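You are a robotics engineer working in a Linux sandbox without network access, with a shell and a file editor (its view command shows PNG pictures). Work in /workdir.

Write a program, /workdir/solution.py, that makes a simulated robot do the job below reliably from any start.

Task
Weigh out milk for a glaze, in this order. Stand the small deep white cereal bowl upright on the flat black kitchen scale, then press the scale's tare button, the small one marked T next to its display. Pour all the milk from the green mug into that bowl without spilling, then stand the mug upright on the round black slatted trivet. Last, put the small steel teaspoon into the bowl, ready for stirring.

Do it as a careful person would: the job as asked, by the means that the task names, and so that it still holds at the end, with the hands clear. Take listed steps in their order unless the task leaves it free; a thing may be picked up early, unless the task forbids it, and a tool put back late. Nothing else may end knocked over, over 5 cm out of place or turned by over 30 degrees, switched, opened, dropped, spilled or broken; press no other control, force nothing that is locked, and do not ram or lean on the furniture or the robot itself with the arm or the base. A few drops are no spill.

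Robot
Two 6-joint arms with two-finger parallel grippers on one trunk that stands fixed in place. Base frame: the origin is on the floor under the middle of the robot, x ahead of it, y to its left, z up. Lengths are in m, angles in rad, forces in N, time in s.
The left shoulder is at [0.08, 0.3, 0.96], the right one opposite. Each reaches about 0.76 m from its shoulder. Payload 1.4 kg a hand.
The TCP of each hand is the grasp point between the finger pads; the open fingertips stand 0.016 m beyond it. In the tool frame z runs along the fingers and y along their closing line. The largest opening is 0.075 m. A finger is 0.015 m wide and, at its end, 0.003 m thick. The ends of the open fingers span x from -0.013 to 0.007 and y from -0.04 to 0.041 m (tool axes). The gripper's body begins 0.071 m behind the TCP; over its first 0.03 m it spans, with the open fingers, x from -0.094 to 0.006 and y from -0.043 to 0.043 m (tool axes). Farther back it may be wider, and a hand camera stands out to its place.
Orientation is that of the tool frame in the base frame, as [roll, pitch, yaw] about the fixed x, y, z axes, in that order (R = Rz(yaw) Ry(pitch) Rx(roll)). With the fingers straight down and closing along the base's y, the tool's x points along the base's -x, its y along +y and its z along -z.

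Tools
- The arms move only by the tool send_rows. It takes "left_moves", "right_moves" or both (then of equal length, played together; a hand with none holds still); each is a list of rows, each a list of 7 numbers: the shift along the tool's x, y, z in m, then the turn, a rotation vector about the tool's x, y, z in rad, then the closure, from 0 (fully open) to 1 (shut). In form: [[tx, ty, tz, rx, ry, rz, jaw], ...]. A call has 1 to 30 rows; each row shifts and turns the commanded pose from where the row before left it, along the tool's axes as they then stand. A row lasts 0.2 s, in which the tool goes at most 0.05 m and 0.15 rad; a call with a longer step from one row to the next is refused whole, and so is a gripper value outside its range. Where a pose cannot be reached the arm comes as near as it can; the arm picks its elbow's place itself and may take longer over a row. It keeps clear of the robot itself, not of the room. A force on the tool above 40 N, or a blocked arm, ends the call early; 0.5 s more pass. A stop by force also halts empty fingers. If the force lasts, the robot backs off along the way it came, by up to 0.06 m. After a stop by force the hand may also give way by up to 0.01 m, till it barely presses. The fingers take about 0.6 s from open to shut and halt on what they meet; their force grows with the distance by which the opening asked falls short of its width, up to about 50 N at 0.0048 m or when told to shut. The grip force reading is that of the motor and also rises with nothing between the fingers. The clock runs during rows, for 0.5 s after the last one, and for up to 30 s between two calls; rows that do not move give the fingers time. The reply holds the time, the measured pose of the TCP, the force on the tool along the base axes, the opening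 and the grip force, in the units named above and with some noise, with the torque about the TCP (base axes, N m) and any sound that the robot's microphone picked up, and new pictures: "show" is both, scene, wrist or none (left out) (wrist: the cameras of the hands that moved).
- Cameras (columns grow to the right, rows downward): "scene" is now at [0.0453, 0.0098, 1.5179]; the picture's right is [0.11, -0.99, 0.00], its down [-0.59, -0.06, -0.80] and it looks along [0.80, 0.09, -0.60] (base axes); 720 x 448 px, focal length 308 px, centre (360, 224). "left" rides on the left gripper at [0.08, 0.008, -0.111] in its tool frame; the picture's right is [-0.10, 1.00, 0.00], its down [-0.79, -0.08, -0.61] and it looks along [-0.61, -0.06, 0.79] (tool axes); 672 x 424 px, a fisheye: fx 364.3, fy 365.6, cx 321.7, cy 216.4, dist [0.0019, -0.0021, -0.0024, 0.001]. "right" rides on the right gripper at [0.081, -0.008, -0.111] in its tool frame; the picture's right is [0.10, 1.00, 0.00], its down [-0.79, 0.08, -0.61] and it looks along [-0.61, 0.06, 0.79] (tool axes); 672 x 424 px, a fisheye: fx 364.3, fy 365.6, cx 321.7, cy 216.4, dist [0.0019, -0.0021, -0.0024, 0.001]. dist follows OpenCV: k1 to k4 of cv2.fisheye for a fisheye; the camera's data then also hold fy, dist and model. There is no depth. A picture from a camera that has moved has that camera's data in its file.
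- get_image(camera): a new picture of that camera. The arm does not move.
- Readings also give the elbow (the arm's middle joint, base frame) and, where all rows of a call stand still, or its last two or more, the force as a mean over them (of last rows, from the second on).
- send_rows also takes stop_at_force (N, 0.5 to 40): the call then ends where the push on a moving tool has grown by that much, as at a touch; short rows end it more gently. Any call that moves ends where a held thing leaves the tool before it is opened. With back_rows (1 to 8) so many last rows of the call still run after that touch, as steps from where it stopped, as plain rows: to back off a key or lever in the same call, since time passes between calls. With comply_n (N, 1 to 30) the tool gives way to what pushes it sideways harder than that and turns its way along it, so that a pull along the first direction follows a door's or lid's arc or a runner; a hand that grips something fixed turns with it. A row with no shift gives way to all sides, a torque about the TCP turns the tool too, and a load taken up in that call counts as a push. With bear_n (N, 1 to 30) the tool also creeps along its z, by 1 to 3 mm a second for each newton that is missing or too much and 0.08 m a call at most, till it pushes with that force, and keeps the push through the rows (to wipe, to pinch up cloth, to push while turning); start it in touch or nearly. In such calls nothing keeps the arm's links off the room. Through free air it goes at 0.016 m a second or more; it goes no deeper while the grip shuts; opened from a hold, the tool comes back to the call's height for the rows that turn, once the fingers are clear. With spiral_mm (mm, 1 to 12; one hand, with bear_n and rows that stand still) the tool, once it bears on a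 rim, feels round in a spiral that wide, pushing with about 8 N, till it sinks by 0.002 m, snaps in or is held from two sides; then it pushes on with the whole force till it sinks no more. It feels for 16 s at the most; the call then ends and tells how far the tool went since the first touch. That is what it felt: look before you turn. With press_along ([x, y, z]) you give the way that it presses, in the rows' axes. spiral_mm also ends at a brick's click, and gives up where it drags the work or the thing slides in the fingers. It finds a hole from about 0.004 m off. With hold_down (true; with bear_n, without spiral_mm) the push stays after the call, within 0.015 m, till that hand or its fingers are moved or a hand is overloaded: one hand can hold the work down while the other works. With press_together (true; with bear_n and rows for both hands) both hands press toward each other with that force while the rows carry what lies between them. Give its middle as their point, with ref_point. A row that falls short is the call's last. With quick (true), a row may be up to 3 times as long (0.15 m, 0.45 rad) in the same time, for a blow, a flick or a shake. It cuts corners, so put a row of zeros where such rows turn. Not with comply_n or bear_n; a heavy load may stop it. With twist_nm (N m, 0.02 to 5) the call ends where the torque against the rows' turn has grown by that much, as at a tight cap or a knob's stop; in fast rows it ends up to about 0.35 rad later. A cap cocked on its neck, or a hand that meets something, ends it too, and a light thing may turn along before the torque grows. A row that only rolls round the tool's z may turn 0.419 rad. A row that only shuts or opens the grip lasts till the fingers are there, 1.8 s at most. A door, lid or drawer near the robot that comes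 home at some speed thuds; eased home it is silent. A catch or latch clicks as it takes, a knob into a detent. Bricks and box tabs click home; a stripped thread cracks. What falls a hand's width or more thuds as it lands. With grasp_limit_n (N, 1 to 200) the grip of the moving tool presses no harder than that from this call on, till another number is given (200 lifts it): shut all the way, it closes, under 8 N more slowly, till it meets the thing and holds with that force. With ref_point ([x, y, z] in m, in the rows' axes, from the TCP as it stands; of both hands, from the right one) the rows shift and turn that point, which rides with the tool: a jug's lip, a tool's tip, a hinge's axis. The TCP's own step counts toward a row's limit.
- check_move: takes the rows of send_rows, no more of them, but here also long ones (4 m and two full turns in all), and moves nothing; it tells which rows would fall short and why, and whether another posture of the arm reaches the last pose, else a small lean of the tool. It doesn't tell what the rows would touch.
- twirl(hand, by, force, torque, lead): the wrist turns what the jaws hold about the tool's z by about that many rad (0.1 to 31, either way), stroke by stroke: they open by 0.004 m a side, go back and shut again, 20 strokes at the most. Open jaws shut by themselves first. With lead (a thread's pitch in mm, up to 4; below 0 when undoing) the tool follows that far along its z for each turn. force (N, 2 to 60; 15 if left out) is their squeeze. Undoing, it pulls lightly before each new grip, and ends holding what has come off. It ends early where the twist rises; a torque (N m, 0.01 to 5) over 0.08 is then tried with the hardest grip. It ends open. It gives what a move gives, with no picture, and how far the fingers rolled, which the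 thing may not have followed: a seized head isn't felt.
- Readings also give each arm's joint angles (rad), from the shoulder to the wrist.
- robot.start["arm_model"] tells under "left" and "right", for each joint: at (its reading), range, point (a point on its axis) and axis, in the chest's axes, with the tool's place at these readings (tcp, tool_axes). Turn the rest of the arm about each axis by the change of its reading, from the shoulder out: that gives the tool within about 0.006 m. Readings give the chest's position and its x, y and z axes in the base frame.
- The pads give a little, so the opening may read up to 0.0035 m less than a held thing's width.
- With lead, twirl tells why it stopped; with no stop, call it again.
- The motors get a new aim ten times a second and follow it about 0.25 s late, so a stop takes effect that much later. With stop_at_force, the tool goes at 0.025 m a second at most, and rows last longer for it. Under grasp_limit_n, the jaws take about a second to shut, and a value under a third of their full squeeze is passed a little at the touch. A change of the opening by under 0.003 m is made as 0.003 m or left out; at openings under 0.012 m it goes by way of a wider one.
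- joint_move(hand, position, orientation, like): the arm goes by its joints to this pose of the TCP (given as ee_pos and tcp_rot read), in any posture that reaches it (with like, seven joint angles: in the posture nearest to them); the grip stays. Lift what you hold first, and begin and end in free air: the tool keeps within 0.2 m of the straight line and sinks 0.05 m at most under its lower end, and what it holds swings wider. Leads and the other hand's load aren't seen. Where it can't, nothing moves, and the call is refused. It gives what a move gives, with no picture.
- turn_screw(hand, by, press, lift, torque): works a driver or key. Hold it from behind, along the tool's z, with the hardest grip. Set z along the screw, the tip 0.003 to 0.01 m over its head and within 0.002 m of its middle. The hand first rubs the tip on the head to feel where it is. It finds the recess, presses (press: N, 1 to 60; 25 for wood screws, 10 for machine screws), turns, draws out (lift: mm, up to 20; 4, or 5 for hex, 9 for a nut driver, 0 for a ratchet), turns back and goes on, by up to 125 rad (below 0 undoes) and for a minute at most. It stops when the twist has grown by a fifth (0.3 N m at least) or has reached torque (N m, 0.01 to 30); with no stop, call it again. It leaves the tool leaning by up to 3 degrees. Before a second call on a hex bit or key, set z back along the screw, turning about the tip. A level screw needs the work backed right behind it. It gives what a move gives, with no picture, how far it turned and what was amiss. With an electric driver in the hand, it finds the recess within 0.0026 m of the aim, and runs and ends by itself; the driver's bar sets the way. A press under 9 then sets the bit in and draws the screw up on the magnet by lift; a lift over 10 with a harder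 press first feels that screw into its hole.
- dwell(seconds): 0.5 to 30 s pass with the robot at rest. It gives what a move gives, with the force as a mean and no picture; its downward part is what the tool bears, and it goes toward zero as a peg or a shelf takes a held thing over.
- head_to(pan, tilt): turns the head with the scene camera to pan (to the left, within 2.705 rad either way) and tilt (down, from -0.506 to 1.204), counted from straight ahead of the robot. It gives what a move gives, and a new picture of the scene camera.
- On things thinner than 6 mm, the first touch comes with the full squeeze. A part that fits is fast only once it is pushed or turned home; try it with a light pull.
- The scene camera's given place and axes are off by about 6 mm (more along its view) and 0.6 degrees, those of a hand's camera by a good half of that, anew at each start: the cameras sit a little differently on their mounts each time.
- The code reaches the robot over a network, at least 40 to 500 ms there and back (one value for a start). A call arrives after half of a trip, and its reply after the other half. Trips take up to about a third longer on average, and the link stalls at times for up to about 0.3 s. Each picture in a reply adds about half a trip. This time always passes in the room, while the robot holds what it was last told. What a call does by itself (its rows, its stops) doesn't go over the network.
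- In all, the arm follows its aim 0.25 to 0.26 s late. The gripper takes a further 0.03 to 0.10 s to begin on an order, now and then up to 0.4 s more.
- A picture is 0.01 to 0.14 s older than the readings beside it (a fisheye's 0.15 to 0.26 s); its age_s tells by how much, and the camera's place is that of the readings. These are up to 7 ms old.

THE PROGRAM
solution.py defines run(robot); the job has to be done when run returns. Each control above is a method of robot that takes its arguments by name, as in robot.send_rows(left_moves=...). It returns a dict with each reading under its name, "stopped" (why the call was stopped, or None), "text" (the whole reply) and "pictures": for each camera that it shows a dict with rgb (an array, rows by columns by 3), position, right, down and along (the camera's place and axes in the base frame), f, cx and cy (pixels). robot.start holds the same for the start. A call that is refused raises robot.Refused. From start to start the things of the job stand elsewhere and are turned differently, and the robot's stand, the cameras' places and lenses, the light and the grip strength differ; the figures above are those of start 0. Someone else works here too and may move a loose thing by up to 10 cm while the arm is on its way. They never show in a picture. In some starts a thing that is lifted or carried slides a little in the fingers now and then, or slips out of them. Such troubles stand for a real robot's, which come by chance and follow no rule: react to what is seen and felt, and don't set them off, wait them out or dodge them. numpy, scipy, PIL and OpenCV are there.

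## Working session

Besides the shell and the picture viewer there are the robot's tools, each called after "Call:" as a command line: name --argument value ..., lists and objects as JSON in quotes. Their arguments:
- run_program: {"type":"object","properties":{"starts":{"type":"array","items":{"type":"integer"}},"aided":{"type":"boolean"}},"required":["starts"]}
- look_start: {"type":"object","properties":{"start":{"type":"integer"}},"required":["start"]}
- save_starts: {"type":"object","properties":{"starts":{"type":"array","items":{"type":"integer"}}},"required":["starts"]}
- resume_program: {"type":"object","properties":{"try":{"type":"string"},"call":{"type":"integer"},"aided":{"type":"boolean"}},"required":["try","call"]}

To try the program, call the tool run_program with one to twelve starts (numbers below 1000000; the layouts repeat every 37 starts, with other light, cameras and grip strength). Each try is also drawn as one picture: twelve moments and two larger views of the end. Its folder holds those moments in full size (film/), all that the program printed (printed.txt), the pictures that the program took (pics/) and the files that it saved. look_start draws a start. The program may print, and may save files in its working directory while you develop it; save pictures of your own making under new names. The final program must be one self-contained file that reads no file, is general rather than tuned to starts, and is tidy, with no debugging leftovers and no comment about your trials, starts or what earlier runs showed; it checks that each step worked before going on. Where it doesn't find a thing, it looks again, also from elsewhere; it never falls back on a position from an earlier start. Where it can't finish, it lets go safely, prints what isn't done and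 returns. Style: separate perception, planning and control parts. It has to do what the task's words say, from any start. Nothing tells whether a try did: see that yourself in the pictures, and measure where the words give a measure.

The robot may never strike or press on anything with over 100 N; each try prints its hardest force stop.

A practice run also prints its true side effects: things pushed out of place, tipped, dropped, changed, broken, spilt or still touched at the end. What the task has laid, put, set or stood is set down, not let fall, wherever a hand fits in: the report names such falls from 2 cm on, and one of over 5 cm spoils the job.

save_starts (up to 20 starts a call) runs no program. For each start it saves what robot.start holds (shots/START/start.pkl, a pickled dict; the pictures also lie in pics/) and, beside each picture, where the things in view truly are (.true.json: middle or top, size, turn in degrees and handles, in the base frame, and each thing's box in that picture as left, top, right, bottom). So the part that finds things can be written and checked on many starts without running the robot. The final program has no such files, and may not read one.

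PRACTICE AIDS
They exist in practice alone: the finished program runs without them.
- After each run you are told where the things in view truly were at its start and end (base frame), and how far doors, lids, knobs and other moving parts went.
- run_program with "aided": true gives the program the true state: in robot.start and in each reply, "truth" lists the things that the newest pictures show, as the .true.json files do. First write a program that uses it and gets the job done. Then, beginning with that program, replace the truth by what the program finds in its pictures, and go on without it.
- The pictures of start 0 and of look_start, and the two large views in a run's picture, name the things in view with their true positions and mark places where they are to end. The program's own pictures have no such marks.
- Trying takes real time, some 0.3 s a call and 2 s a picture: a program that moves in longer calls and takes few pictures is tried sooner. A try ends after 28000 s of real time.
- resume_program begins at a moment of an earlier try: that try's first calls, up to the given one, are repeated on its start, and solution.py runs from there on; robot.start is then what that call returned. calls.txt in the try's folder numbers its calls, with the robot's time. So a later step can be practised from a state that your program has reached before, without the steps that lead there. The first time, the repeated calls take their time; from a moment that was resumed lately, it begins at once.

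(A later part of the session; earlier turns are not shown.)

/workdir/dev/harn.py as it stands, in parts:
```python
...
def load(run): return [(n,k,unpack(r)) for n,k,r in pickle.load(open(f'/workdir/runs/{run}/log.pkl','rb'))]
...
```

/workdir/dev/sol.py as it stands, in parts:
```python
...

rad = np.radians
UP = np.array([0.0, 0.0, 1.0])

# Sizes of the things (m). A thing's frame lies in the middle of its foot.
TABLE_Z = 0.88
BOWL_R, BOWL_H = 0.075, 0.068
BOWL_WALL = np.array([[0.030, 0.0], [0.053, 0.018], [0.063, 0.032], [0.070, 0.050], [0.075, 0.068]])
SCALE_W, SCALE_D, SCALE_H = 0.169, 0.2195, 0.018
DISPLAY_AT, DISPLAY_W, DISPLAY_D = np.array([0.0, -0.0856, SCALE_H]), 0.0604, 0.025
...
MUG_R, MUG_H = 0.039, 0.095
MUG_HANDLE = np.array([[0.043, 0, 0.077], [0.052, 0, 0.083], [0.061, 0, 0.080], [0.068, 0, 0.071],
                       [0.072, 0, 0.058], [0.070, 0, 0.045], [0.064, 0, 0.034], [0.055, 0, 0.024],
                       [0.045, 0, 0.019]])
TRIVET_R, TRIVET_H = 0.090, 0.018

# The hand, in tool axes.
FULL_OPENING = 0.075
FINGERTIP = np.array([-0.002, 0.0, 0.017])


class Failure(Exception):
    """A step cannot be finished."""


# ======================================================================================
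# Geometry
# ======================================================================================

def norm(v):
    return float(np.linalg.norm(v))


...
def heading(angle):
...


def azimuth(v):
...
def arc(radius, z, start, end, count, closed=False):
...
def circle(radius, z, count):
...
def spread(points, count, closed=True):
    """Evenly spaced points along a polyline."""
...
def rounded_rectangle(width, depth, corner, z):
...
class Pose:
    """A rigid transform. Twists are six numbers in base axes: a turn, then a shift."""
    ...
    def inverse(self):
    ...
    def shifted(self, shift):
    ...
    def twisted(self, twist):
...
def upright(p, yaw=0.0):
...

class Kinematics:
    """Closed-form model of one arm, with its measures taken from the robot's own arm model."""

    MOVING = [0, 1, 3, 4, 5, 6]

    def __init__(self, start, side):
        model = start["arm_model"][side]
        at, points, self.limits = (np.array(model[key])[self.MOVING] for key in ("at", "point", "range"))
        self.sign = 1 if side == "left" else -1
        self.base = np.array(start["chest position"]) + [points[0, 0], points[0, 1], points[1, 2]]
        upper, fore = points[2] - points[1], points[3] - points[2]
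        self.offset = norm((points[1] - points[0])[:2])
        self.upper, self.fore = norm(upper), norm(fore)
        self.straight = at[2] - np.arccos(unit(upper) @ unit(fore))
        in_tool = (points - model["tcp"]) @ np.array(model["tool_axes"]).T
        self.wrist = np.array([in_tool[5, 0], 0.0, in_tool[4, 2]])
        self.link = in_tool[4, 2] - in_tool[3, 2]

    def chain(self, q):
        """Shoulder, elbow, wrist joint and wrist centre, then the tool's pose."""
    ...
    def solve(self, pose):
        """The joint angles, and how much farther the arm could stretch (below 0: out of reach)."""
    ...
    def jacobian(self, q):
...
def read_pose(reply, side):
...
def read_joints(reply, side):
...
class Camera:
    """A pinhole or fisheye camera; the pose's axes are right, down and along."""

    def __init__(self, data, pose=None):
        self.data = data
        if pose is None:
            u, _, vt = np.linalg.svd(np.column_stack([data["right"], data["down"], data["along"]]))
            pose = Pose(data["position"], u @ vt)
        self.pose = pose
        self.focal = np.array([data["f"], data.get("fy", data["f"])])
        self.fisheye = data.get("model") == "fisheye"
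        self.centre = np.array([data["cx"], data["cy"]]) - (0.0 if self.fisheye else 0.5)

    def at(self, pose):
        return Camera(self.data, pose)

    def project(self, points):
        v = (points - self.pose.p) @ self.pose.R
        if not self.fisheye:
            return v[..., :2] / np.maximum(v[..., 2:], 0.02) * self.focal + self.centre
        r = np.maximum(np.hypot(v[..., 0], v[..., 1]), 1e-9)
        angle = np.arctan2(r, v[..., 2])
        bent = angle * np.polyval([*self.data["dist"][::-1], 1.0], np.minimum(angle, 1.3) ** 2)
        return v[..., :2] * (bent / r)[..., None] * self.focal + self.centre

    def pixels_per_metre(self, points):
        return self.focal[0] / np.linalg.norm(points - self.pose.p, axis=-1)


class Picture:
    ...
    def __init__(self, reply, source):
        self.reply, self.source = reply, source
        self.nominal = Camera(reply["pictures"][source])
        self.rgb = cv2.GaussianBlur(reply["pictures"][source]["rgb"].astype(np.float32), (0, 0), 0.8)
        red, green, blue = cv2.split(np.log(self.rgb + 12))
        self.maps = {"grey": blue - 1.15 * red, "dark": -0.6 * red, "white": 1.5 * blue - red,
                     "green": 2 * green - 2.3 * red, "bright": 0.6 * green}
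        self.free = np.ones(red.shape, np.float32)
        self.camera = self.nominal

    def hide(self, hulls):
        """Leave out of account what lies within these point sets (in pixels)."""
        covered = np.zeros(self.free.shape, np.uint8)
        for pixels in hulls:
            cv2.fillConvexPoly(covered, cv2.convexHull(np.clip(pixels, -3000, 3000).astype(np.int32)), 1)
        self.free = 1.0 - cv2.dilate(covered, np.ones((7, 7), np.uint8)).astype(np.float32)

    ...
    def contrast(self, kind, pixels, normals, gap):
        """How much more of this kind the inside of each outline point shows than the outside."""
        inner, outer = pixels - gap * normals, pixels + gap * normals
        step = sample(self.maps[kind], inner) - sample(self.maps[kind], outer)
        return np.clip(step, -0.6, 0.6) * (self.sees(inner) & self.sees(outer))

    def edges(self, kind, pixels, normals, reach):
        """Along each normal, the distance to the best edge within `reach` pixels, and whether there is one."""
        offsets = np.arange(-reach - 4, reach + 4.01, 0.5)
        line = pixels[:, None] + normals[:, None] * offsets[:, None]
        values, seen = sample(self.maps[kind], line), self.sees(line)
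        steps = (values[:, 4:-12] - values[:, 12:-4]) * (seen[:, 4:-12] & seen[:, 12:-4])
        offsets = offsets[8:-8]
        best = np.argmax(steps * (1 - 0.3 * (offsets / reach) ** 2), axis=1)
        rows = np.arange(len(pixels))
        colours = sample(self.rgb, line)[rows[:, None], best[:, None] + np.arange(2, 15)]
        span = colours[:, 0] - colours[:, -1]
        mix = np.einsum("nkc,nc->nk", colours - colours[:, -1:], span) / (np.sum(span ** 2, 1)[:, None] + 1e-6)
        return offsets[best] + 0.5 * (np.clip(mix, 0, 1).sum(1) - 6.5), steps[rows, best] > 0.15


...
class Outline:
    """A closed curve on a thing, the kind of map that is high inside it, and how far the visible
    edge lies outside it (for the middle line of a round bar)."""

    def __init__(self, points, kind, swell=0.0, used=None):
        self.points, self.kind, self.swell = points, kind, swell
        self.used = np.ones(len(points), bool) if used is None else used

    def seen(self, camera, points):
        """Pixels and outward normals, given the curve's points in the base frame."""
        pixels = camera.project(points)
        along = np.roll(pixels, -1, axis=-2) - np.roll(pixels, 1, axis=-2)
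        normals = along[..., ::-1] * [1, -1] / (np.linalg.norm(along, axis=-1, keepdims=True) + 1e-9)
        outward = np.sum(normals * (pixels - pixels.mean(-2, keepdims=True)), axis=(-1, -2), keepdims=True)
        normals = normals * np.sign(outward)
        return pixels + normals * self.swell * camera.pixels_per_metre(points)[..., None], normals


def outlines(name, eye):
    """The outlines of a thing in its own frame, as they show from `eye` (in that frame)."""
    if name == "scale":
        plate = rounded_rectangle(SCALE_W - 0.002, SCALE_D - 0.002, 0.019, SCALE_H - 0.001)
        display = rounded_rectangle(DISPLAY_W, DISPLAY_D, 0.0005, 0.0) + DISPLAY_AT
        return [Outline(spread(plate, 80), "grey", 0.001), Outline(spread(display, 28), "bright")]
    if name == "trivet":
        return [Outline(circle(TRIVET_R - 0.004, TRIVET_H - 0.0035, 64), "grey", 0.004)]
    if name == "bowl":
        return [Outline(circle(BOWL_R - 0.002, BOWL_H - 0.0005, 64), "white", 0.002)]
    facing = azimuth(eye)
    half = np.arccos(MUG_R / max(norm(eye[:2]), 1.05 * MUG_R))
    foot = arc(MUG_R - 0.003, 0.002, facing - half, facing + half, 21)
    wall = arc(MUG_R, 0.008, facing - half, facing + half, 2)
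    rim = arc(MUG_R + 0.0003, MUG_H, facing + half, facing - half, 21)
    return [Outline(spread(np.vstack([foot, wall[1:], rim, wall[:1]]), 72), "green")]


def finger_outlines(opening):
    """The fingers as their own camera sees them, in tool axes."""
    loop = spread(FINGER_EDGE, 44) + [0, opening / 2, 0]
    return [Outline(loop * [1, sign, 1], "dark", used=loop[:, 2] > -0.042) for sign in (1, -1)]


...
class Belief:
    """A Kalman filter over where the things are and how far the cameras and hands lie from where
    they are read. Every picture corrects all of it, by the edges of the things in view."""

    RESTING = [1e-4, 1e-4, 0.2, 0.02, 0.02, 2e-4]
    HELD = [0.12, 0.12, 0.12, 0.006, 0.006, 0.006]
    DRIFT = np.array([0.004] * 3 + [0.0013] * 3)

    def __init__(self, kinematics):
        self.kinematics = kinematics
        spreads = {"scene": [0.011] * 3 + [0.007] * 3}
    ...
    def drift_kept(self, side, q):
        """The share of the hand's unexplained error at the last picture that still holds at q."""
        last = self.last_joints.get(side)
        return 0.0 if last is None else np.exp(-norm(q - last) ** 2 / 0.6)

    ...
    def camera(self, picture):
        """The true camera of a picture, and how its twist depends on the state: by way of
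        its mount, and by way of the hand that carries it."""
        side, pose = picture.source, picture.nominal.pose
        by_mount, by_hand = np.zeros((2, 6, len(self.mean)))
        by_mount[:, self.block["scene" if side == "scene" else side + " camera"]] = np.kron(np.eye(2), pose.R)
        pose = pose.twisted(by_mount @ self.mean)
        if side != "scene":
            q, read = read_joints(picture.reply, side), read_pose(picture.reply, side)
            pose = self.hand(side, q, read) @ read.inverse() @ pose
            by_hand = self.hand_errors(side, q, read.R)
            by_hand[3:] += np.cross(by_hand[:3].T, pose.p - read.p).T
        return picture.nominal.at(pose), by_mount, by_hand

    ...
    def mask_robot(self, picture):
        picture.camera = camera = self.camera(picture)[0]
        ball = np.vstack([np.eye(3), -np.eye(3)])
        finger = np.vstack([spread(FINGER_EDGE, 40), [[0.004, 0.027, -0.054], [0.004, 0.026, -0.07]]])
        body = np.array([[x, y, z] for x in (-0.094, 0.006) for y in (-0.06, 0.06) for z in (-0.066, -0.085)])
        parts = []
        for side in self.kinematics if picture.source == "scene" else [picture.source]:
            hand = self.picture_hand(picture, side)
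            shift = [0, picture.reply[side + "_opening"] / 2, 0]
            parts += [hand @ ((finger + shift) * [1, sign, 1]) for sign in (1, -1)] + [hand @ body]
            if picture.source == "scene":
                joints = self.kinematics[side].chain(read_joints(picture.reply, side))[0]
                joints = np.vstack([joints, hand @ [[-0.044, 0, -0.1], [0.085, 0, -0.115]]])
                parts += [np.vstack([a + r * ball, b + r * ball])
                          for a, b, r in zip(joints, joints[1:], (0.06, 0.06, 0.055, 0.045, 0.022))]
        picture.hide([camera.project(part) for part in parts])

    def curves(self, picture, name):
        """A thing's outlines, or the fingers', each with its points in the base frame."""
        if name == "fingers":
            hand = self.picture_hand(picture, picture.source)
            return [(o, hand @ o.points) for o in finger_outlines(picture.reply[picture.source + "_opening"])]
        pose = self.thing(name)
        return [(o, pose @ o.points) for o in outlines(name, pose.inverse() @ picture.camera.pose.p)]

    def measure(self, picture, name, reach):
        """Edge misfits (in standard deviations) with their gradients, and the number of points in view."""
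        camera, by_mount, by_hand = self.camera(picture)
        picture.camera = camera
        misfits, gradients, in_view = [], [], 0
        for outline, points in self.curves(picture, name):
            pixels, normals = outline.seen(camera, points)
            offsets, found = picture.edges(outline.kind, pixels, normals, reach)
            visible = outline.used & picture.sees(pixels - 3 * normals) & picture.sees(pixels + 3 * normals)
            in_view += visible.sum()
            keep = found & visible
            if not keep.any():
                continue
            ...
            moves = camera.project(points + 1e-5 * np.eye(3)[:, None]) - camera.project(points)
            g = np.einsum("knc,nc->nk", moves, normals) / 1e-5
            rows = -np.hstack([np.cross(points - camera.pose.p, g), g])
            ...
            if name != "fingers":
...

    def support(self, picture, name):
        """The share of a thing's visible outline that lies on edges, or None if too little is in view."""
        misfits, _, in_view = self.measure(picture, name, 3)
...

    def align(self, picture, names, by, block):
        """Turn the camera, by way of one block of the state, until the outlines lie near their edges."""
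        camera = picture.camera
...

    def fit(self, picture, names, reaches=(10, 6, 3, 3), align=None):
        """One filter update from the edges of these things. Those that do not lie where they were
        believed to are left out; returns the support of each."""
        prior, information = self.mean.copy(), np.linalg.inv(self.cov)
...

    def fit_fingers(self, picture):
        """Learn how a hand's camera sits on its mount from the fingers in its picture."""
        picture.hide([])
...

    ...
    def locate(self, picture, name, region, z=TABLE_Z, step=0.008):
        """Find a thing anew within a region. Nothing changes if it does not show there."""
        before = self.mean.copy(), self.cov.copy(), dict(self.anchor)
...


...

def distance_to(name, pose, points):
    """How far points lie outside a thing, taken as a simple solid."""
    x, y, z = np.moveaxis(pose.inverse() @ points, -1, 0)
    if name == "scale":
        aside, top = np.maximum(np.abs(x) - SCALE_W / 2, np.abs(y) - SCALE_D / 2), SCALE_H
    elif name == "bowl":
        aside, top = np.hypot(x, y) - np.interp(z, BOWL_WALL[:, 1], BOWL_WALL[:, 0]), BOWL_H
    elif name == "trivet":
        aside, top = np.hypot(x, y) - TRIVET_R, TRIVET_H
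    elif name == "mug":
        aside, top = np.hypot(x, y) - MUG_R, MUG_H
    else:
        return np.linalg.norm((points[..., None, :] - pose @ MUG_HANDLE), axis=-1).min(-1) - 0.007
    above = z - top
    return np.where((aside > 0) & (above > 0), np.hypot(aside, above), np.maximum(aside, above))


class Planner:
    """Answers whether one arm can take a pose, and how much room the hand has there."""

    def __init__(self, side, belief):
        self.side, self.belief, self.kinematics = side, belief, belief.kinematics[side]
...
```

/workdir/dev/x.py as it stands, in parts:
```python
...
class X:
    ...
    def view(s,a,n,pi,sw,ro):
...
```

View /tmp/m.png

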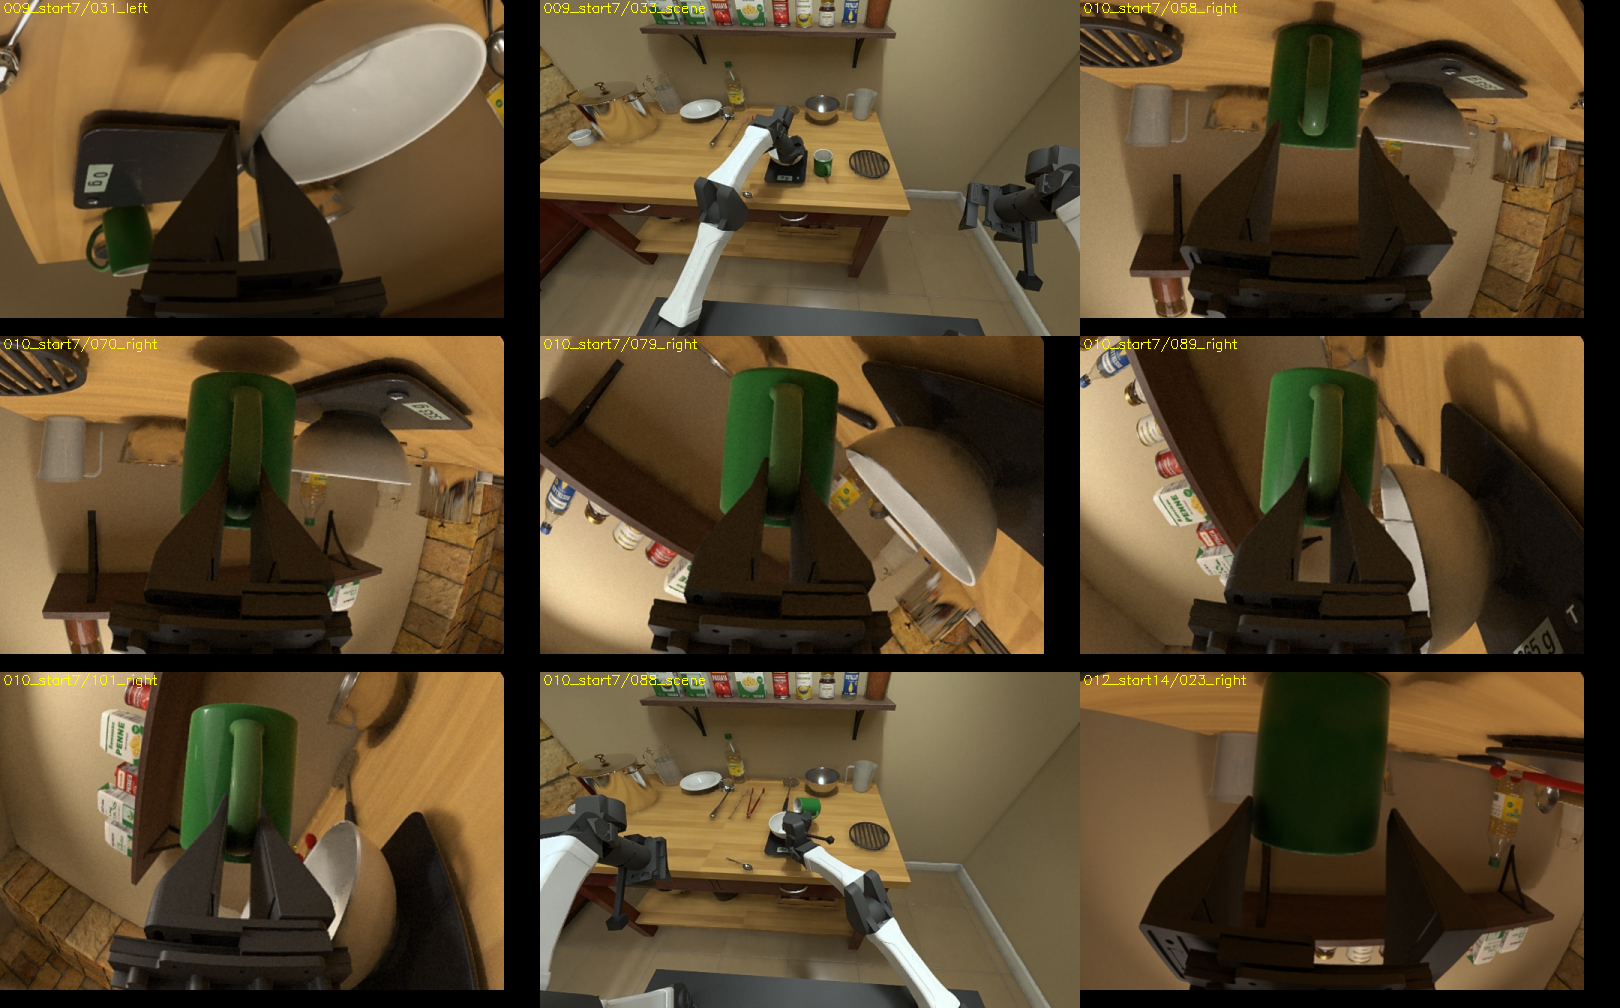

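```bash
cd /workdir; cp -r src dev/src_old; cp dev/sol.py dev/sol_old.py
python - <<'E'
import re
s=open('src/a_base.py').read()
head='''"""Weigh out milk for a glaze.

The left arm stands the bowl on the scale and presses tare. The right arm turns the mug until it can
take it by the handle, pours the milk and stands the mug on the trivet. The left arm then lays the
teaspoon into the bowl. Each step is checked, and begun afresh after a setback.

Parts: geometry, perception, planning, control, and the job that strings them together.
"""

from itertools import product

'''
s=head+s
s=s.replace('''rad = np.radians
UP = np.array([0.0, 0.0, 1.0])
''','''rad = np.radians
UP = np.array([0.0, 0.0, 1.0])
SIDES = ("left", "right")
OUTLINED = ("scale", "trivet", "bowl", "mug")
''')
s=s.replace('''TRIVET_R, TRIVET_H = 0.090, 0.018

# The hand, in tool axes.
FULL_OPENING = 0.075
FINGERTIP = np.array([-0.002, 0.0, 0.017])


class Failure(Exception):
    """A step cannot be finished."""
''','''TRIVET_R, TRIVET_H = 0.090, 0.018
# Along the spoon, from the end of its handle to its tip: place, half width and height.
SPOON = 0.001 * np.array([[-70, 2, 2], [-62, 5, 2], [-40, 4.7, 3.5], [-20, 3.5, 7.5], [0, 2.5, 11], [18, 1.8, 13],
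                          [24, 3, 12], [30, 10, 11], [38, 13.5, 10], [47, 14.5, 10], [56, 13, 10], [64, 9, 10],
                          [70, 2, 10]])

# The hand, in tool axes.
FULL_OPENING = 0.075
FINGER_EDGE = 0.001 * np.array([[3, 24.5, -50], [3, 21, -40], [3, 12.6, -20], [3, 8.6, -10], [3, 6.2, 0],
                                [3, 3.7, 14], [3, 2.5, 17.5], [2, 0, 17.5], [-13, 0, 12], [-23, 0, 0],
                                [-35, 0, -20], [-46, 0, -36], [-50, 0, -50]])


class Setback(Exception):
    """Something did not go as planned, and the step has to be begun afresh."""
''')
s=s.replace('''class Kinematics:
''','''def distance_to(name, pose, points):
    """How far points lie outside a thing, taken as a simple solid."""
    if name == "handle":
        return np.linalg.norm(points[..., None, :] - pose @ MUG_HANDLE, axis=-1).min(-1) - 0.007
    x, y, z = np.moveaxis(pose.inverse() @ points, -1, 0)
    if name == "scale":
        aside, top = np.maximum(np.abs(x) - SCALE_W / 2, np.abs(y) - SCALE_D / 2), SCALE_H
    elif name == "bowl":
        aside, top = np.hypot(x, y) - np.interp(z, BOWL_WALL[:, 1], BOWL_WALL[:, 0]), BOWL_H
    elif name == "trivet":
        aside, top = np.hypot(x, y) - TRIVET_R, TRIVET_H
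    elif name == "mug":
        aside, top = np.hypot(x, y) - MUG_R, MUG_H
    else:
        aside, top = np.hypot(np.maximum(np.abs(x) - 0.056, 0), y) - SPOON[:, 1].max(), SPOON[:, 2].max()
    beyond = np.maximum(z - top, -z)
    return np.where((aside > 0) & (beyond > 0), np.hypot(aside, beyond), np.maximum(aside, beyond))


class Kinematics:
''')
open('src/a_base.py','w').write(s)
E
cat > src/b_see.py <<'E'


# ======================================================================================
# Perception
# ======================================================================================

class Camera:
    """A pinhole or fisheye camera; the pose's axes are right, down and along."""

    def __init__(self, data, pose=None):
        self.data = data
        if pose is None:
            u, _, vt = np.linalg.svd(np.column_stack([data["right"], data["down"], data["along"]]))
            pose = Pose(data["position"], u @ vt)
        self.pose = pose
        self.focal = np.array([data["f"], data.get("fy", data["f"])])
        self.fisheye = data.get("model") == "fisheye"
        self.centre = np.array([data["cx"], data["cy"]]) - (0.0 if self.fisheye else 0.5)

    def at(self, pose):
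        return Camera(self.data, pose)

    def project(self, points):
        v = (points - self.pose.p) @ self.pose.R
        if not self.fisheye:
            return v[..., :2] / np.maximum(v[..., 2:], 0.02) * self.focal + self.centre
        r = np.maximum(np.hypot(v[..., 0], v[..., 1]), 1e-9)
        angle = np.arctan2(r, v[..., 2])
        bent = angle * np.polyval([*self.data["dist"][::-1], 1.0], np.minimum(angle, 1.3) ** 2)
        return v[..., :2] * (bent / r)[..., None] * self.focal + self.centre

    def pixels_per_metre(self, points):
        return self.focal[0] / np.linalg.norm(points - self.pose.p, axis=-1)


def sample(image, pixels, border=cv2.BORDER_REPLICATE):
    grid = np.ascontiguousarray(pixels, np.float32).reshape(-1, pixels.shape[-2], 2)
    values = cv2.remap(image, grid, None, cv2.INTER_LINEAR, borderMode=border)
    return values.reshape(pixels.shape[:-1] + image.shape[2:])


class Picture:
    """A picture, with maps in which each kind of thing stands out from the wooden top."""

    def __init__(self, data, source):
        self.source = source
        self.camera = self.nominal = Camera(data)
        self.rgb = cv2.GaussianBlur(data["rgb"].astype(np.float32), (0, 0), 0.8)
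        red, green, blue = cv2.split(np.log(self.rgb + 12))
        self.maps = {"grey": blue - 1.15 * red, "dark": -0.6 * red, "white": 1.5 * blue - red,
                     "green": 2 * green - 2.3 * red, "bright": 0.6 * green, "steel": blue - 1.65 * red,
                     "glaze": np.minimum(green - red + 0.1, green - blue - 0.2)}
        self.free = np.ones(red.shape, np.float32)

    def hide(self, hulls):
        """Leave out of account what lies within these point sets (in pixels)."""
        covered = np.zeros(self.free.shape, np.uint8)
        for pixels in hulls:
            cv2.fillConvexPoly(covered, cv2.convexHull(np.clip(pixels, -3000, 3000).astype(np.int32)), 1)
        self.free = 1.0 - cv2.dilate(covered, np.ones((7, 7), np.uint8)).astype(np.float32)

    def sees(self, pixels):
        return sample(self.free, pixels, cv2.BORDER_CONSTANT) > 0.99

    def values(self, kind, points):
        """A map's values at points in the base frame, and whether they are in view."""
        pixels = self.camera.project(points)
        return sample(self.maps[kind], pixels), self.sees(pixels)

    def contrast(self, kind, pixels, normals, gap):
        """How much more of this kind the inside of each outline point shows than the outside."""
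        inner, outer = pixels - gap * normals, pixels + gap * normals
        step = sample(self.maps[kind], inner) - sample(self.maps[kind], outer)
        return np.clip(step, -0.6, 0.6) * (self.sees(inner) & self.sees(outer))

    def edges(self, kind, pixels, normals, reach):
        """Along each normal, the distance to the best edge within `reach` pixels, and whether there is one."""
        offsets = np.arange(-reach - 4, reach + 4.01, 0.5)
        line = pixels[:, None] + normals[:, None] * offsets[:, None]
        values, seen = sample(self.maps[kind], line), self.sees(line)
        steps = (values[:, 4:-12] - values[:, 12:-4]) * (seen[:, 4:-12] & seen[:, 12:-4])
        offsets = offsets[8:-8]
        best = np.argmax(steps * (1 - 0.3 * (offsets / reach) ** 2), axis=1)
        rows = np.arange(len(pixels))
        colours = sample(self.rgb, line)[rows[:, None], best[:, None] + np.arange(2, 15)]
        span = colours[:, 0] - colours[:, -1]
        mix = np.einsum("nkc,nc->nk", colours - colours[:, -1:], span) / (np.sum(span ** 2, 1)[:, None] + 1e-6)
        return offsets[best] + 0.5 * (np.clip(mix, 0, 1).sum(1) - 6.5), steps[rows, best] > 0.15


class Outline:
    """A closed curve on a thing, the kind of map that is high inside it, and how far the visible
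    edge lies outside it (for the middle line of a round bar)."""

    def __init__(self, points, kind, swell=0.0, used=None):
        self.points, self.kind, self.swell = points, kind, swell
        self.used = np.ones(len(points), bool) if used is None else used

    def seen(self, camera, points):
        """Pixels and outward normals, given the curve's points in the base frame."""
        pixels = camera.project(points)
        along = np.roll(pixels, -1, axis=-2) - np.roll(pixels, 1, axis=-2)
        normals = along[..., ::-1] * [1, -1] / (np.linalg.norm(along, axis=-1, keepdims=True) + 1e-9)
        outward = np.sum(normals * (pixels - pixels.mean(-2, keepdims=True)), axis=(-1, -2), keepdims=True)
        normals = normals * np.sign(outward)
        return pixels + normals * self.swell * camera.pixels_per_metre(points)[..., None], normals


def outlines(name, eye):
    """The outlines of a thing in its own frame, as they show from `eye` (in that frame).
    Level outlines are left out where they are seen too nearly edge on."""
    if name == "mug":
        facing = azimuth(eye)
        half = np.arccos(MUG_R / max(norm(eye[:2]), 1.05 * MUG_R))
        foot = arc(MUG_R - 0.003, 0.002, facing - half, facing + half, 21)
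        wall = arc(MUG_R, 0.008, facing - half, facing + half, 2)
        rim = arc(MUG_R + 0.0003, MUG_H, facing + half, facing - half, 21)
        return [Outline(spread(np.vstack([foot, wall[1:], rim, wall[:1]]), 72), "green")]
    if name == "bowl":
        rim = Outline(circle(BOWL_R - 0.002, BOWL_H - 0.0005, 64), "white", 0.002)
        return [rim] if eye[2] - BOWL_H > 0.14 * norm(eye[:2]) else []
    if eye[2] - SCALE_H < 0.25 * norm(eye[:2]):
        return []
    if name == "trivet":
        return [Outline(circle(TRIVET_R - 0.004, TRIVET_H - 0.0035, 64), "grey", 0.004)]
    plate = rounded_rectangle(SCALE_W - 0.002, SCALE_D - 0.002, 0.019, SCALE_H - 0.001)
    display = rounded_rectangle(DISPLAY_W, DISPLAY_D, 0.0005, 0.0) + DISPLAY_AT
    return [Outline(spread(plate, 80), "grey", 0.001), Outline(spread(display, 28), "bright")]


def finger_outlines(opening):
    """The fingers as their own camera sees them, in tool axes."""
    loop = spread(FINGER_EDGE, 44) + [0, opening / 2, 0]
    return [Outline(loop * [1, sign, 1], "dark", used=loop[:, 2] > -0.042) for sign in (1, -1)]


def placed(points, places, yaws):
    """Copies of a set of points, one for each upright pose."""
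    c, s = np.cos(yaws)[:, None], np.sin(yaws)[:, None]
    x, y, z = points.T
    return places[:, None] + np.stack([c * x - s * y, s * x + c * y, z + 0 * c], axis=-1)


def table_grid(region, step):
    """Points on the table within a region (x from, x to, y from, y to), as rows and columns."""
    xs, ys = np.arange(region[0], region[1], step), np.arange(region[2], region[3], step)
    return np.stack(np.meshgrid(xs, ys, [TABLE_Z], indexing="ij"), axis=-1)[:, :, 0]


def region_round(p, reach):
    return p[0] - reach, p[0] + reach, p[1] - reach, p[1] + reach


class Belief:
    """A Kalman filter over where the things are and how far the cameras and hands lie from where
    they are read. Every picture corrects all of it, by the edges of the things in view."""

    RESTING = np.array([1e-4, 1e-4, 1e-4, 0.02, 0.02, 2e-4])
    HELD = np.array([0.1, 0.1, 0.1, 0.005, 0.005, 0.005])
    DRIFT = np.array([0.004] * 3 + [0.0013] * 3)
    SUPPORTED = 0.5

    def __init__(self, link):
        self.link = link
        self.kinematics = {side: Kinematics(link.reply, side) for side in SIDES}
        spreads = {"scene": [0.011] * 3 + [0.007] * 3}
        for side in SIDES:
            spreads[side] = [0.022] * 6 + [0.04] * 3 + [0.015] * 3 + [0.003] * 3
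            spreads[side + " drift"] = self.DRIFT
            spreads[side + " camera"] = [0.007] * 3 + [0.004] * 3
        spreads.update({name: self.RESTING for name in (*OUTLINED, "spoon")})
        ends = np.cumsum([len(s) for s in spreads.values()])
        self.block = {name: slice(end - len(s), end) for (name, s), end in zip(spreads.items(), ends)}
        self.mean = np.zeros(ends[-1])
        self.cov = np.diag(np.concatenate(list(spreads.values())) ** 2)
        self.anchor, self.carrier, self.last_joints = {}, {}, {}

    # ---- the hands

    def drift_kept(self, side, q):
        """The share of the hand's unexplained error at the last picture that still holds at q."""
        last = self.last_joints.get(side)
        return 0.0 if last is None else np.exp(-norm(q - last) ** 2 / 0.6)

    def hand_errors(self, side, q, R):
        """The matrix that takes the state to the twist from a hand's reading to its true pose:
        offsets of the joints, their flex, offsets of the tool, and a drift."""
        J = self.kinematics[side].jacobian(q)
        matrix = np.zeros((6, len(self.mean)))
        matrix[:, self.block[side]] = np.hstack([J, -J[:, 1:4] * J[5, 1:4], np.kron(np.eye(2), R)])
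        matrix[:, self.block[side + " drift"]] = np.eye(6) * self.drift_kept(side, q)
        return matrix

    def present_errors(self, side):
        return self.hand_errors(side, read_joints(self.link.reply, side), read_pose(self.link.reply, side).R)

    def hand(self, side):
        return read_pose(self.link.reply, side).twisted(self.present_errors(side) @ self.mean)

    def camera(self, picture):
        """The true camera of a picture, and how its twist depends on the state: by way of
        its mount, and by way of the hand that carries it."""
        side, pose = picture.source, picture.nominal.pose
        by_mount, by_hand = np.zeros((2, 6, len(self.mean)))
        by_mount[:, self.block["scene" if side == "scene" else side + " camera"]] = np.kron(np.eye(2), pose.R)
        pose = pose.twisted(by_mount @ self.mean)
        if side != "scene":
            read = read_pose(self.link.reply, side)
            pose = self.hand(side) @ read.inverse() @ pose
            by_hand = self.present_errors(side)
            by_hand[3:] += np.cross(by_hand[:3].T, pose.p - read.p).T
        return picture.nominal.at(pose), by_mount, by_hand

    # ---- the things

    def knows(self, name):
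        return name in self.anchor

    def resting(self):
        return [name for name in self.anchor if name not in self.carrier]

    def carried(self, side):
        return next((name for name, carrier in self.carrier.items() if carrier == side), None)

    def in_hand(self, name):
        """A held thing's pose in tool axes."""
        return Pose(np.zeros(3)).twisted(self.mean[self.block[name]]) @ self.anchor[name]

    def thing(self, name):
        if name in self.carrier:
            return self.hand(self.carrier[name]) @ self.in_hand(name)
        return self.anchor[name].twisted(self.mean[self.block[name]])

    def thing_errors(self, name):
        """How a thing's twist depends on the state, and the point about which it turns."""
        if name not in self.carrier:
            return np.eye(len(self.mean))[self.block[name]], self.thing(name).p
        hand, matrix = self.hand(self.carrier[name]), self.present_errors(self.carrier[name])
        matrix[:, self.block[name]] = np.kron(np.eye(2), hand.R)
        return matrix, hand.p

    def put(self, name, pose, carrier=None):
        """Start a thing's estimate afresh, at rest or in a hand."""
        block, spreads = self.block[name], self.RESTING + [0, 0, 0.2 * (name == "scale"), 0, 0, 0]
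        self.forget(name)
        if carrier:
            self.carrier[name], pose, spreads = carrier, self.hand(carrier).inverse() @ pose, self.HELD
        self.anchor[name] = pose
        self.mean[block] = self.cov[block, :] = self.cov[:, block] = 0
        self.cov[block, block] = np.diag(spreads ** 2)

    def forget(self, name):
        self.anchor.pop(name, None)
        self.carrier.pop(name, None)

    def turn_to(self, name, yaw):
        self.anchor[name] = upright(self.anchor[name].p, yaw)

    def loosen(self, name):
        """Allow for a held thing having slid in the fingers."""
        self.cov[self.block[name], self.block[name]] += np.diag(self.HELD ** 2)

    def height_under(self, p):
        """The height of what a thing at p would stand on."""
        for name, height in (("scale", SCALE_H), ("trivet", TRIVET_H)):
            if self.knows(name) and distance_to(name, self.thing(name), np.r_[p[:2], TABLE_Z + height / 2]) < 0:
                return TABLE_Z + height
        return TABLE_Z

    def unhidden(self, points, eye, names, behind=0.0):
        """Whether the line of sight to each point, drawn on behind it, misses these things."""
        toward = (eye - points) / np.linalg.norm(eye - points, axis=-1, keepdims=True)
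        rays = points[..., None, :] + np.arange(-behind, 0.2, 0.006)[:, None] * toward[..., None, :]
        clear = np.ones(points.shape[:-1], bool)
        for name in filter(self.knows, names):
            clear &= distance_to(name, self.thing(name), rays).min(-1) > 0.003
        return clear

    # ---- taking in a picture

    def take(self, source):
        """The newest picture of a camera, with the robot's own parts masked."""
        picture = Picture(self.link.reply["pictures"][source], source)
        for side in SIDES:
            q, block = read_joints(self.link.reply, side), self.block[side + " drift"]
            kept = self.drift_kept(side, q)
            self.mean[block] *= kept
            self.cov[block, :] *= kept
            self.cov[:, block] *= kept
            self.cov[block, block] += np.diag((1.02 - kept ** 2) * self.DRIFT ** 2)
            self.last_joints[side] = q
        self.mask_robot(picture)
        return picture

    def mask_robot(self, picture):
        picture.camera = camera = self.camera(picture)[0]
        ball = np.vstack([np.eye(3), -np.eye(3)])
        finger = np.vstack([spread(FINGER_EDGE, 40), [[0.004, 0.027, -0.054], [0.004, 0.026, -0.07]]])
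        body = np.array(list(product((-0.094, 0.006), (-0.06, 0.06), (-0.066, -0.085))))
        parts = []
        for side in SIDES if picture.source == "scene" else [picture.source]:
            hand, shift = self.hand(side), [0, self.link.reply[side + "_opening"] / 2, 0]
            parts += [hand @ ((finger + shift) * [1, sign, 1]) for sign in (1, -1)] + [hand @ body]
            if picture.source == "scene":
                joints = self.kinematics[side].chain(read_joints(self.link.reply, side))[0]
                joints = np.vstack([joints, hand @ [[-0.044, 0, -0.1], [0.085, 0, -0.115]]])
                parts += [np.vstack([a + r * ball, b + r * ball])
                          for a, b, r in zip(joints, joints[1:], (0.06, 0.06, 0.055, 0.045, 0.022))]
        picture.hide([camera.project(part) for part in parts])

    def curves(self, picture, name):
        """A thing's outlines, or the fingers', each with its points in the base frame."""
        if name == "fingers":
            hand = self.hand(picture.source)
            return [(o, hand @ o.points) for o in finger_outlines(self.link.reply[picture.source + "_opening"])]
        pose = self.thing(name)
        return [(o, pose @ o.points) for o in outlines(name, pose.inverse() @ picture.camera.pose.p)]

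    def measure(self, picture, name, reach):
        """Edge misfits (in standard deviations) with their gradients, and the number of points in view."""
        camera, by_mount, by_hand = self.camera(picture)
        picture.camera = camera
        misfits, gradients, in_view = [np.zeros(0)], [np.zeros((0, len(self.mean)))], 0
        for outline, points in self.curves(picture, name):
            pixels, normals = outline.seen(camera, points)
            offsets, found = picture.edges(outline.kind, pixels, normals, reach)
            visible = outline.used & picture.sees(pixels - 3 * normals) & picture.sees(pixels + 3 * normals)
            visible &= self.unhidden(points, camera.pose.p, {"bowl", "mug"} - {name})
            in_view += visible.sum()
            keep = found & visible
            if not keep.any():
                continue
            points, normals = points[keep], normals[keep]
            moves = camera.project(points + 1e-5 * np.eye(3)[:, None]) - camera.project(points)
            g = np.einsum("knc,nc->nk", moves, normals) / 1e-5
            rows = -np.hstack([np.cross(points - camera.pose.p, g), g])
            if name == "fingers":
                rows, model_error = rows @ by_mount, 0.0002
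            else:
                by_thing, pivot = self.thing_errors(name)
                rows = rows @ (by_mount + by_hand) + np.hstack([np.cross(points - pivot, g), g]) @ by_thing
                model_error = 0.0006
            deviation = np.hypot(0.5, model_error * camera.pixels_per_metre(points))
            misfits.append(offsets[keep] / deviation)
            gradients.append(rows / deviation[:, None])
        return np.concatenate(misfits), np.vstack(gradients), in_view

    def support(self, picture, name):
        """The share of a thing's visible outline that lies on edges, or None if too little is in view."""
        misfits, _, in_view = self.measure(picture, name, 3)
        return np.sum(np.abs(misfits) < 2) / in_view if in_view >= 20 else None

    def align(self, picture, names, by, block):
        """Turn the camera, by way of one block of the state, until the outlines lie near their edges."""
        camera, variances = picture.camera, np.diag(by @ self.cov @ by.T)
        steps = np.arange(0, min(2.5 * np.sqrt(variances[:3].sum() / 3 + variances[3:].sum() / 0.06), 0.14), 0.01)
        steps = np.r_[-steps[:0:-1], steps]
        turns = np.array(sorted(product(steps, steps, [0.0]), key=norm)) @ camera.pose.R.T
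        scores = np.zeros(len(turns))
        for name in names:
            for outline, points in self.curves(picture, name):
                pixels, normals = outline.seen(camera, points)
                moved = camera.project(points - np.cross(turns[:, None], points - camera.pose.p))
                scores += picture.contrast(outline.kind, pixels + moved - camera.project(points), normals, 4) @ outline.used
        self.mean[block] += np.linalg.lstsq(by[:, block], np.r_[turns[np.argmax(scores)], 0, 0, 0], rcond=None)[0]

    def fit(self, picture, names, reaches=(10, 6, 3, 3), align=None):
        """One filter update from the edges of these things. Those that do not lie where they were
        believed to are left out; returns the support of each."""
        prior, information = self.mean.copy(), np.linalg.inv(self.cov)
        supports, names = {}, list(names)
        while names:
            if align:
                self.align(picture, names, *align)
            for reach in reaches:
                parts = [self.measure(picture, name, reach) for name in names]
                misfit, H = np.concatenate([p[0] for p in parts]), np.vstack([p[1] for p in parts])
                step = np.zeros(len(prior))
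                for width in (reach, reach / 2, reach / 3):
                    weight = 0.2 / (1 + ((misfit - H @ step) / width) ** 2)
                    normal = information + H.T @ (H * weight[:, None])
                    step = np.linalg.solve(normal, H.T @ (weight * misfit) - information @ (self.mean - prior))
                self.mean += step
            supports.update({name: self.support(picture, name) for name in names})
            worst = min(names, key=lambda name: -1 if supports[name] is None else supports[name])
            if (supports[worst] or 0) >= self.SUPPORTED:
                self.cov = np.linalg.inv(normal)
                self.cov = (self.cov + self.cov.T) / 2
                break
            names = [name for name in names if name != worst and supports[name] is not None]
            self.mean = prior.copy()
            picture.camera = self.camera(picture)[0]
        picture.camera = self.camera(picture)[0]
        return supports

    def fit_fingers(self, picture):
        """Learn how a hand's camera sits on its mount from the fingers in its picture."""
        picture.hide([])
        self.fit(picture, ["fingers"], align=(self.camera(picture)[1], self.block[picture.source + " camera"]))
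        self.mask_robot(picture)

    def update(self, picture):
        """Take in all things that a picture shows; returns the support of each."""
        held = [name for name in OUTLINED if name in self.carrier]
        resting = [name for name in OUTLINED if name in self.resting()]
        if picture.source == "scene":
            return self.fit(picture, held + resting)
        supports = self.fit(picture, held, (30, 18, 10, 6, 3, 3))
        by_hand = self.camera(picture)[2], self.block[picture.source + " drift"]
        return {**supports, **self.fit(picture, resting, (14, 10, 6, 3, 3), align=by_hand)}

    # ---- finding a thing anew

    def search(self, picture, name, region):
        """The poses on the table, within a region, at which a thing's outlines show best."""
        camera, step = picture.camera, 0.012 if name == "scale" else 0.008
        places = table_grid(region, step).reshape(-1, 3)
        eyes = camera.pose.p - places
        gap = max(2.0, 0.7 * step * camera.pixels_per_metre(places.mean(0)))
        if name == "scale":
            yaws = np.outer(np.arange(0, 2 * np.pi, rad(10)), np.ones(len(places)))
        else:
            yaws = np.arctan2(eyes[:, 1], eyes[:, 0])[None]
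        scores = np.zeros(yaws.shape)
        for outline in outlines(name, np.array([norm(eyes.mean(0)[:2]), 0, eyes[0, 2]])):
            kind = "dark" if name == "trivet" else outline.kind
            for score, yaw in zip(scores, yaws):
                points = placed(outline.points[::2], places, yaw)
                score += picture.contrast(kind, *outline.seen(camera, points), gap).sum(1)
        best, poses = scores.max(0), []
        for _ in range(3):
            k = np.argmax(best)
            poses.append(upright(places[k], yaws[np.argmax(scores[:, k]), k]))
            best = np.where(np.linalg.norm(places - places[k], axis=1) < 0.04, -np.inf, best)
        return poses

    def locate(self, picture, name, region):
        """Find a thing anew within a region. Nothing changes if it does not show there."""
        if name == "spoon":
            pose = find_spoon(picture, region)
            if pose:
                self.put(name, pose)
            return pose is not None
        before = self.mean.copy(), self.cov.copy(), dict(self.anchor)
        for pose in self.search(picture, name, region):
            sight = picture.camera.pose.p - pose.p
            raised = pose.shifted(sight / sight[2] * SCALE_H)
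            stacked = name in ("bowl", "mug") and self.height_under(raised.p) > TABLE_Z
            self.put(name, raised if stacked else pose)
            if (self.fit(picture, [name])[name] or 0) >= self.SUPPORTED + 0.1:
                return True
            self.mean, self.cov, self.anchor = before[0].copy(), before[1].copy(), dict(before[2])
            picture.camera = self.camera(picture)[0]
        return False
E
cat > src/c_find.py <<'E'


def spoon_scores(picture, places, yaws):
    """For each pose, how much more like steel a spoon's shape looks than the table beside it."""
    gap = max(0.003, 2.5 / picture.camera.pixels_per_metre(places.mean(0)))
    x = np.linspace(-0.066, 0.066, 23)
    half, z = np.interp(x, SPOON[:, 0], SPOON[:, 1]), np.interp(x, SPOON[:, 0], SPOON[:, 2])
    lines = [np.column_stack([x, y, z]) for y in (-half - gap, -0.55 * half, 0 * half, 0.55 * half, half + gap)]
    ends = [[sign * (0.072 + gap + extra), 0, SPOON[end, 2]] for sign, end in ((-1, 0), (1, -1)) for extra in (0, 0.006)]
    values, seen = picture.values("steel", placed(np.vstack([*lines, ends]), places, yaws))
    across, seen = (array[:, :-4].reshape(len(places), 5, -1) for array in (values, seen))
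    ridge = np.clip(across[:, 1:4].mean(1) - np.maximum(across[:, 0], across[:, 4]), -0.1, 0.3) * seen.all(1)
    table = np.median(across[:, [0, 4]], axis=(1, 2))
    overrun = np.clip(values[:, -4:] - table[:, None], 0, 0.3)
    return (ridge.sum(1) - overrun.sum(1)) / len(x)


def find_spoon(picture, region):
    """The pose of the teaspoon within a region, or None. Patches of steel suggest where its bowl is."""
    grid = table_grid(region, 0.003)
    values, seen = picture.values("steel", grid + 0.01 * UP)
    patches = (cv2.GaussianBlur(values, (0, 0), 2.5) - cv2.GaussianBlur(values, (0, 0), 7)) * seen
    peaks = np.argwhere((patches == cv2.dilate(patches, np.ones((7, 7)))) & (patches > 0.03))
    peaks = sorted(peaks, key=lambda peak: -patches[tuple(peak)])[:40]

    def best_near(centre, yaw, step, yaw_step, yaw_count):
        steps = np.array(list(product(range(-2, 3), range(-2, 3), range(-yaw_count, yaw_count + 1))))
        yaws = yaw + yaw_step * steps[:, 2]
        centres = centre + step * steps * [1, 1, 0]
        scores = spoon_scores(picture, centres - 0.047 * np.column_stack([np.cos(yaws), np.sin(yaws), 0 * yaws]), yaws)
        k = np.argmax(scores)
        return scores[k], centres[k], yaws[k]

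    coarse = sorted((best_near(grid[tuple(peak)], 0.0, 0.004, rad(4), 45) for peak in peaks), key=lambda c: -c[0])
    fine = [best_near(*best_near(centre, yaw, 0.002, rad(1.5), 4)[1:], 0.0007, rad(0.5), 3) for _, centre, yaw in coarse[:4]]
    if not fine:
        return None
    score, centre, yaw = max(fine, key=lambda c: c[0])
    return upright(centre - 0.047 * heading(yaw), yaw) if score > 0.12 else None


HANDLE_YAWS = rad(np.arange(-180, 180, 2))


def handle_votes(belief, picture):
    """For each way that the mug may face, how green the picture is where its handle would stand out."""
    points = placed(spread(MUG_HANDLE, 14, closed=False), belief.thing("mug").p[None], HANDLE_YAWS)
    values, seen = picture.values("glaze", points)
    seen &= belief.unhidden(points, picture.camera.pose.p, ("mug", "bowl"), behind=0.12)
    return (np.clip(values / 0.12, -1, 1) * seen).sum(1)


def handle_yaw(votes):
    """The way that the mug faces, by the votes of its pictures, or None if they do not tell."""
    weights = np.exp(0.5 * (votes - votes.max()))
    mean = weights @ np.exp(1j * HANDLE_YAWS) / weights.sum()
    return float(np.angle(mean)) if votes.max() > 6 and abs(mean) > 0.99 else None


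def display_width(belief, picture):
    """The share of the scale's display that its text spans, or None if the display is not in plain view."""
    xs, ys = np.linspace(-0.45, 0.45, 91), np.linspace(-0.33, 0.33, 16)
    grid = np.stack(np.meshgrid(xs * DISPLAY_W, ys * DISPLAY_D, [0.0]), axis=-1)[:, :, 0]
    points = belief.thing("scale") @ (grid + DISPLAY_AT)
    values, seen = picture.values("bright", points)
    seen &= belief.unhidden(points, picture.camera.pose.p, ("mug", "bowl"))
    inked = xs[np.sum(values < np.percentile(values, 80) - 0.25, axis=0) >= 2]
    return float(np.ptp(inked)) if seen.all() and len(inked) else None
E
python - <<'E'
import sys,pickle; 
L=pickle.load(open('/workdir/runs/013_start7/log.pkl','rb'))
for i,(n,k,r) in enumerate(L):
    if 'heard' in r.get('text',''): print(i,[x for x in r if x not in('pictures',)], r['text'][:200]); print({k:v for k,v in r.items() if 'hear' in k or 'sound' in k}); break
print(list(L[0][2].keys()))
E
```

```text
11 ['stopped', 'text', 't', 'left_ee_pos', 'left_tcp_rot', 'left_wrist_force', 'left_moment', 'left_opening', 'left_finger_force', 'left_joint angles', 'left_elbow', 'right_ee_pos', 'right_tcp_rot', 'right_wrist_force', 'right_moment', 'right_opening', 'right_finger_force', 'right_joint angles', 'right_elbow', "left joints allow a turn about the tool's z of", 'chest position', 'chest axes', 'head pan, tilt', 'heard', 'truth'] t: 75.2
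left_ee_pos: [0.5834, 0.0794, 0.9225]
left_tcp_rot: [-2.402, 0.121, -2.103]
left_wrist_force: [-0.5, 0.4, 2.5]
left_moment: [0.05, 0.08, -0.01]
left_opening: 0.0
left_finger_force: 40.0
left_j
{'heard': 'click'}
['stopped', 'text', 't', 'left_ee_pos', 'left_tcp_rot', 'left_wrist_force', 'left_moment', 'left_opening', 'left_finger_force', 'left_joint angles', 'left_elbow', 'right_ee_pos', 'right_tcp_rot', 'right_wrist_force', 'right_moment', 'right_opening', 'right_finger_force', 'right_joint angles', 'right_elbow', 'chest position', 'chest axes', 'head pan, tilt', 'taken', 'truth', 'pictures', 'arm_model']
```

```bash
cd /workdir; wc -l src/*; grep -n "^class \|^def " src/a_base.py src/b_see.py src/c_find.py | tr '\n' ';' | head -c 2500; cat src/a_base.py src/b_see.py src/c_find.py > /tmp/t.py && python /tmp/t.py && echo OK
```

```text
  263 src/a_base.py
  454 src/b_see.py
   68 src/c_find.py
   83 src/d_plan.py
  155 src/e_ctl.py
 1023 total
src/a_base.py:45:class Setback(Exception):;src/a_base.py:53:def norm(v):;src/a_base.py:57:def unit(v):;src/a_base.py:61:def wrap(angle):;src/a_base.py:65:def turn(vector):;src/a_base.py:69:def turn_of(matrix):;src/a_base.py:73:def heading(angle):;src/a_base.py:77:def azimuth(v):;src/a_base.py:81:def arc(radius, z, start, end, count, closed=False):;src/a_base.py:86:def circle(radius, z, count):;src/a_base.py:90:def spread(points, count, closed=True):;src/a_base.py:98:def rounded_rectangle(width, depth, corner, z):;src/a_base.py:105:class Pose:;src/a_base.py:145:def upright(p, yaw=0.0):;src/a_base.py:149:def tool_at(p, bearing, pitch, roll=0.0, point=(0, 0, 0)):;src/a_base.py:158:def distance_to(name, pose, points):;src/a_base.py:177:class Kinematics:;src/a_base.py:258:def read_pose(reply, side):;src/a_base.py:262:def read_joints(reply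, side):;src/b_see.py:7:class Camera:;src/b_see.py:36:def sample(image, pixels, border=cv2.BORDER_REPLICATE):;src/b_see.py:42:class Picture:;src/b_see.py:91:class Outline:;src/b_see.py:109:def outlines(name, eye):;src/b_see.py:131:def finger_outlines(opening):;src/b_see.py:137:def placed(points, places, yaws):;src/b_see.py:144:def table_grid(region, step):;src/b_see.py:150:def region_round(p, reach):;src/b_see.py:154:class Belief:;src/c_find.py:3:def spoon_scores(picture, places, yaws):;src/c_find.py:18:def find_spoon(picture, region):;src/c_find.py:45:def handle_votes(belief, picture):;src/c_find.py:53:def handle_yaw(votes):;src/c_find.py:60:def display_width(belief, picture):;OK
```

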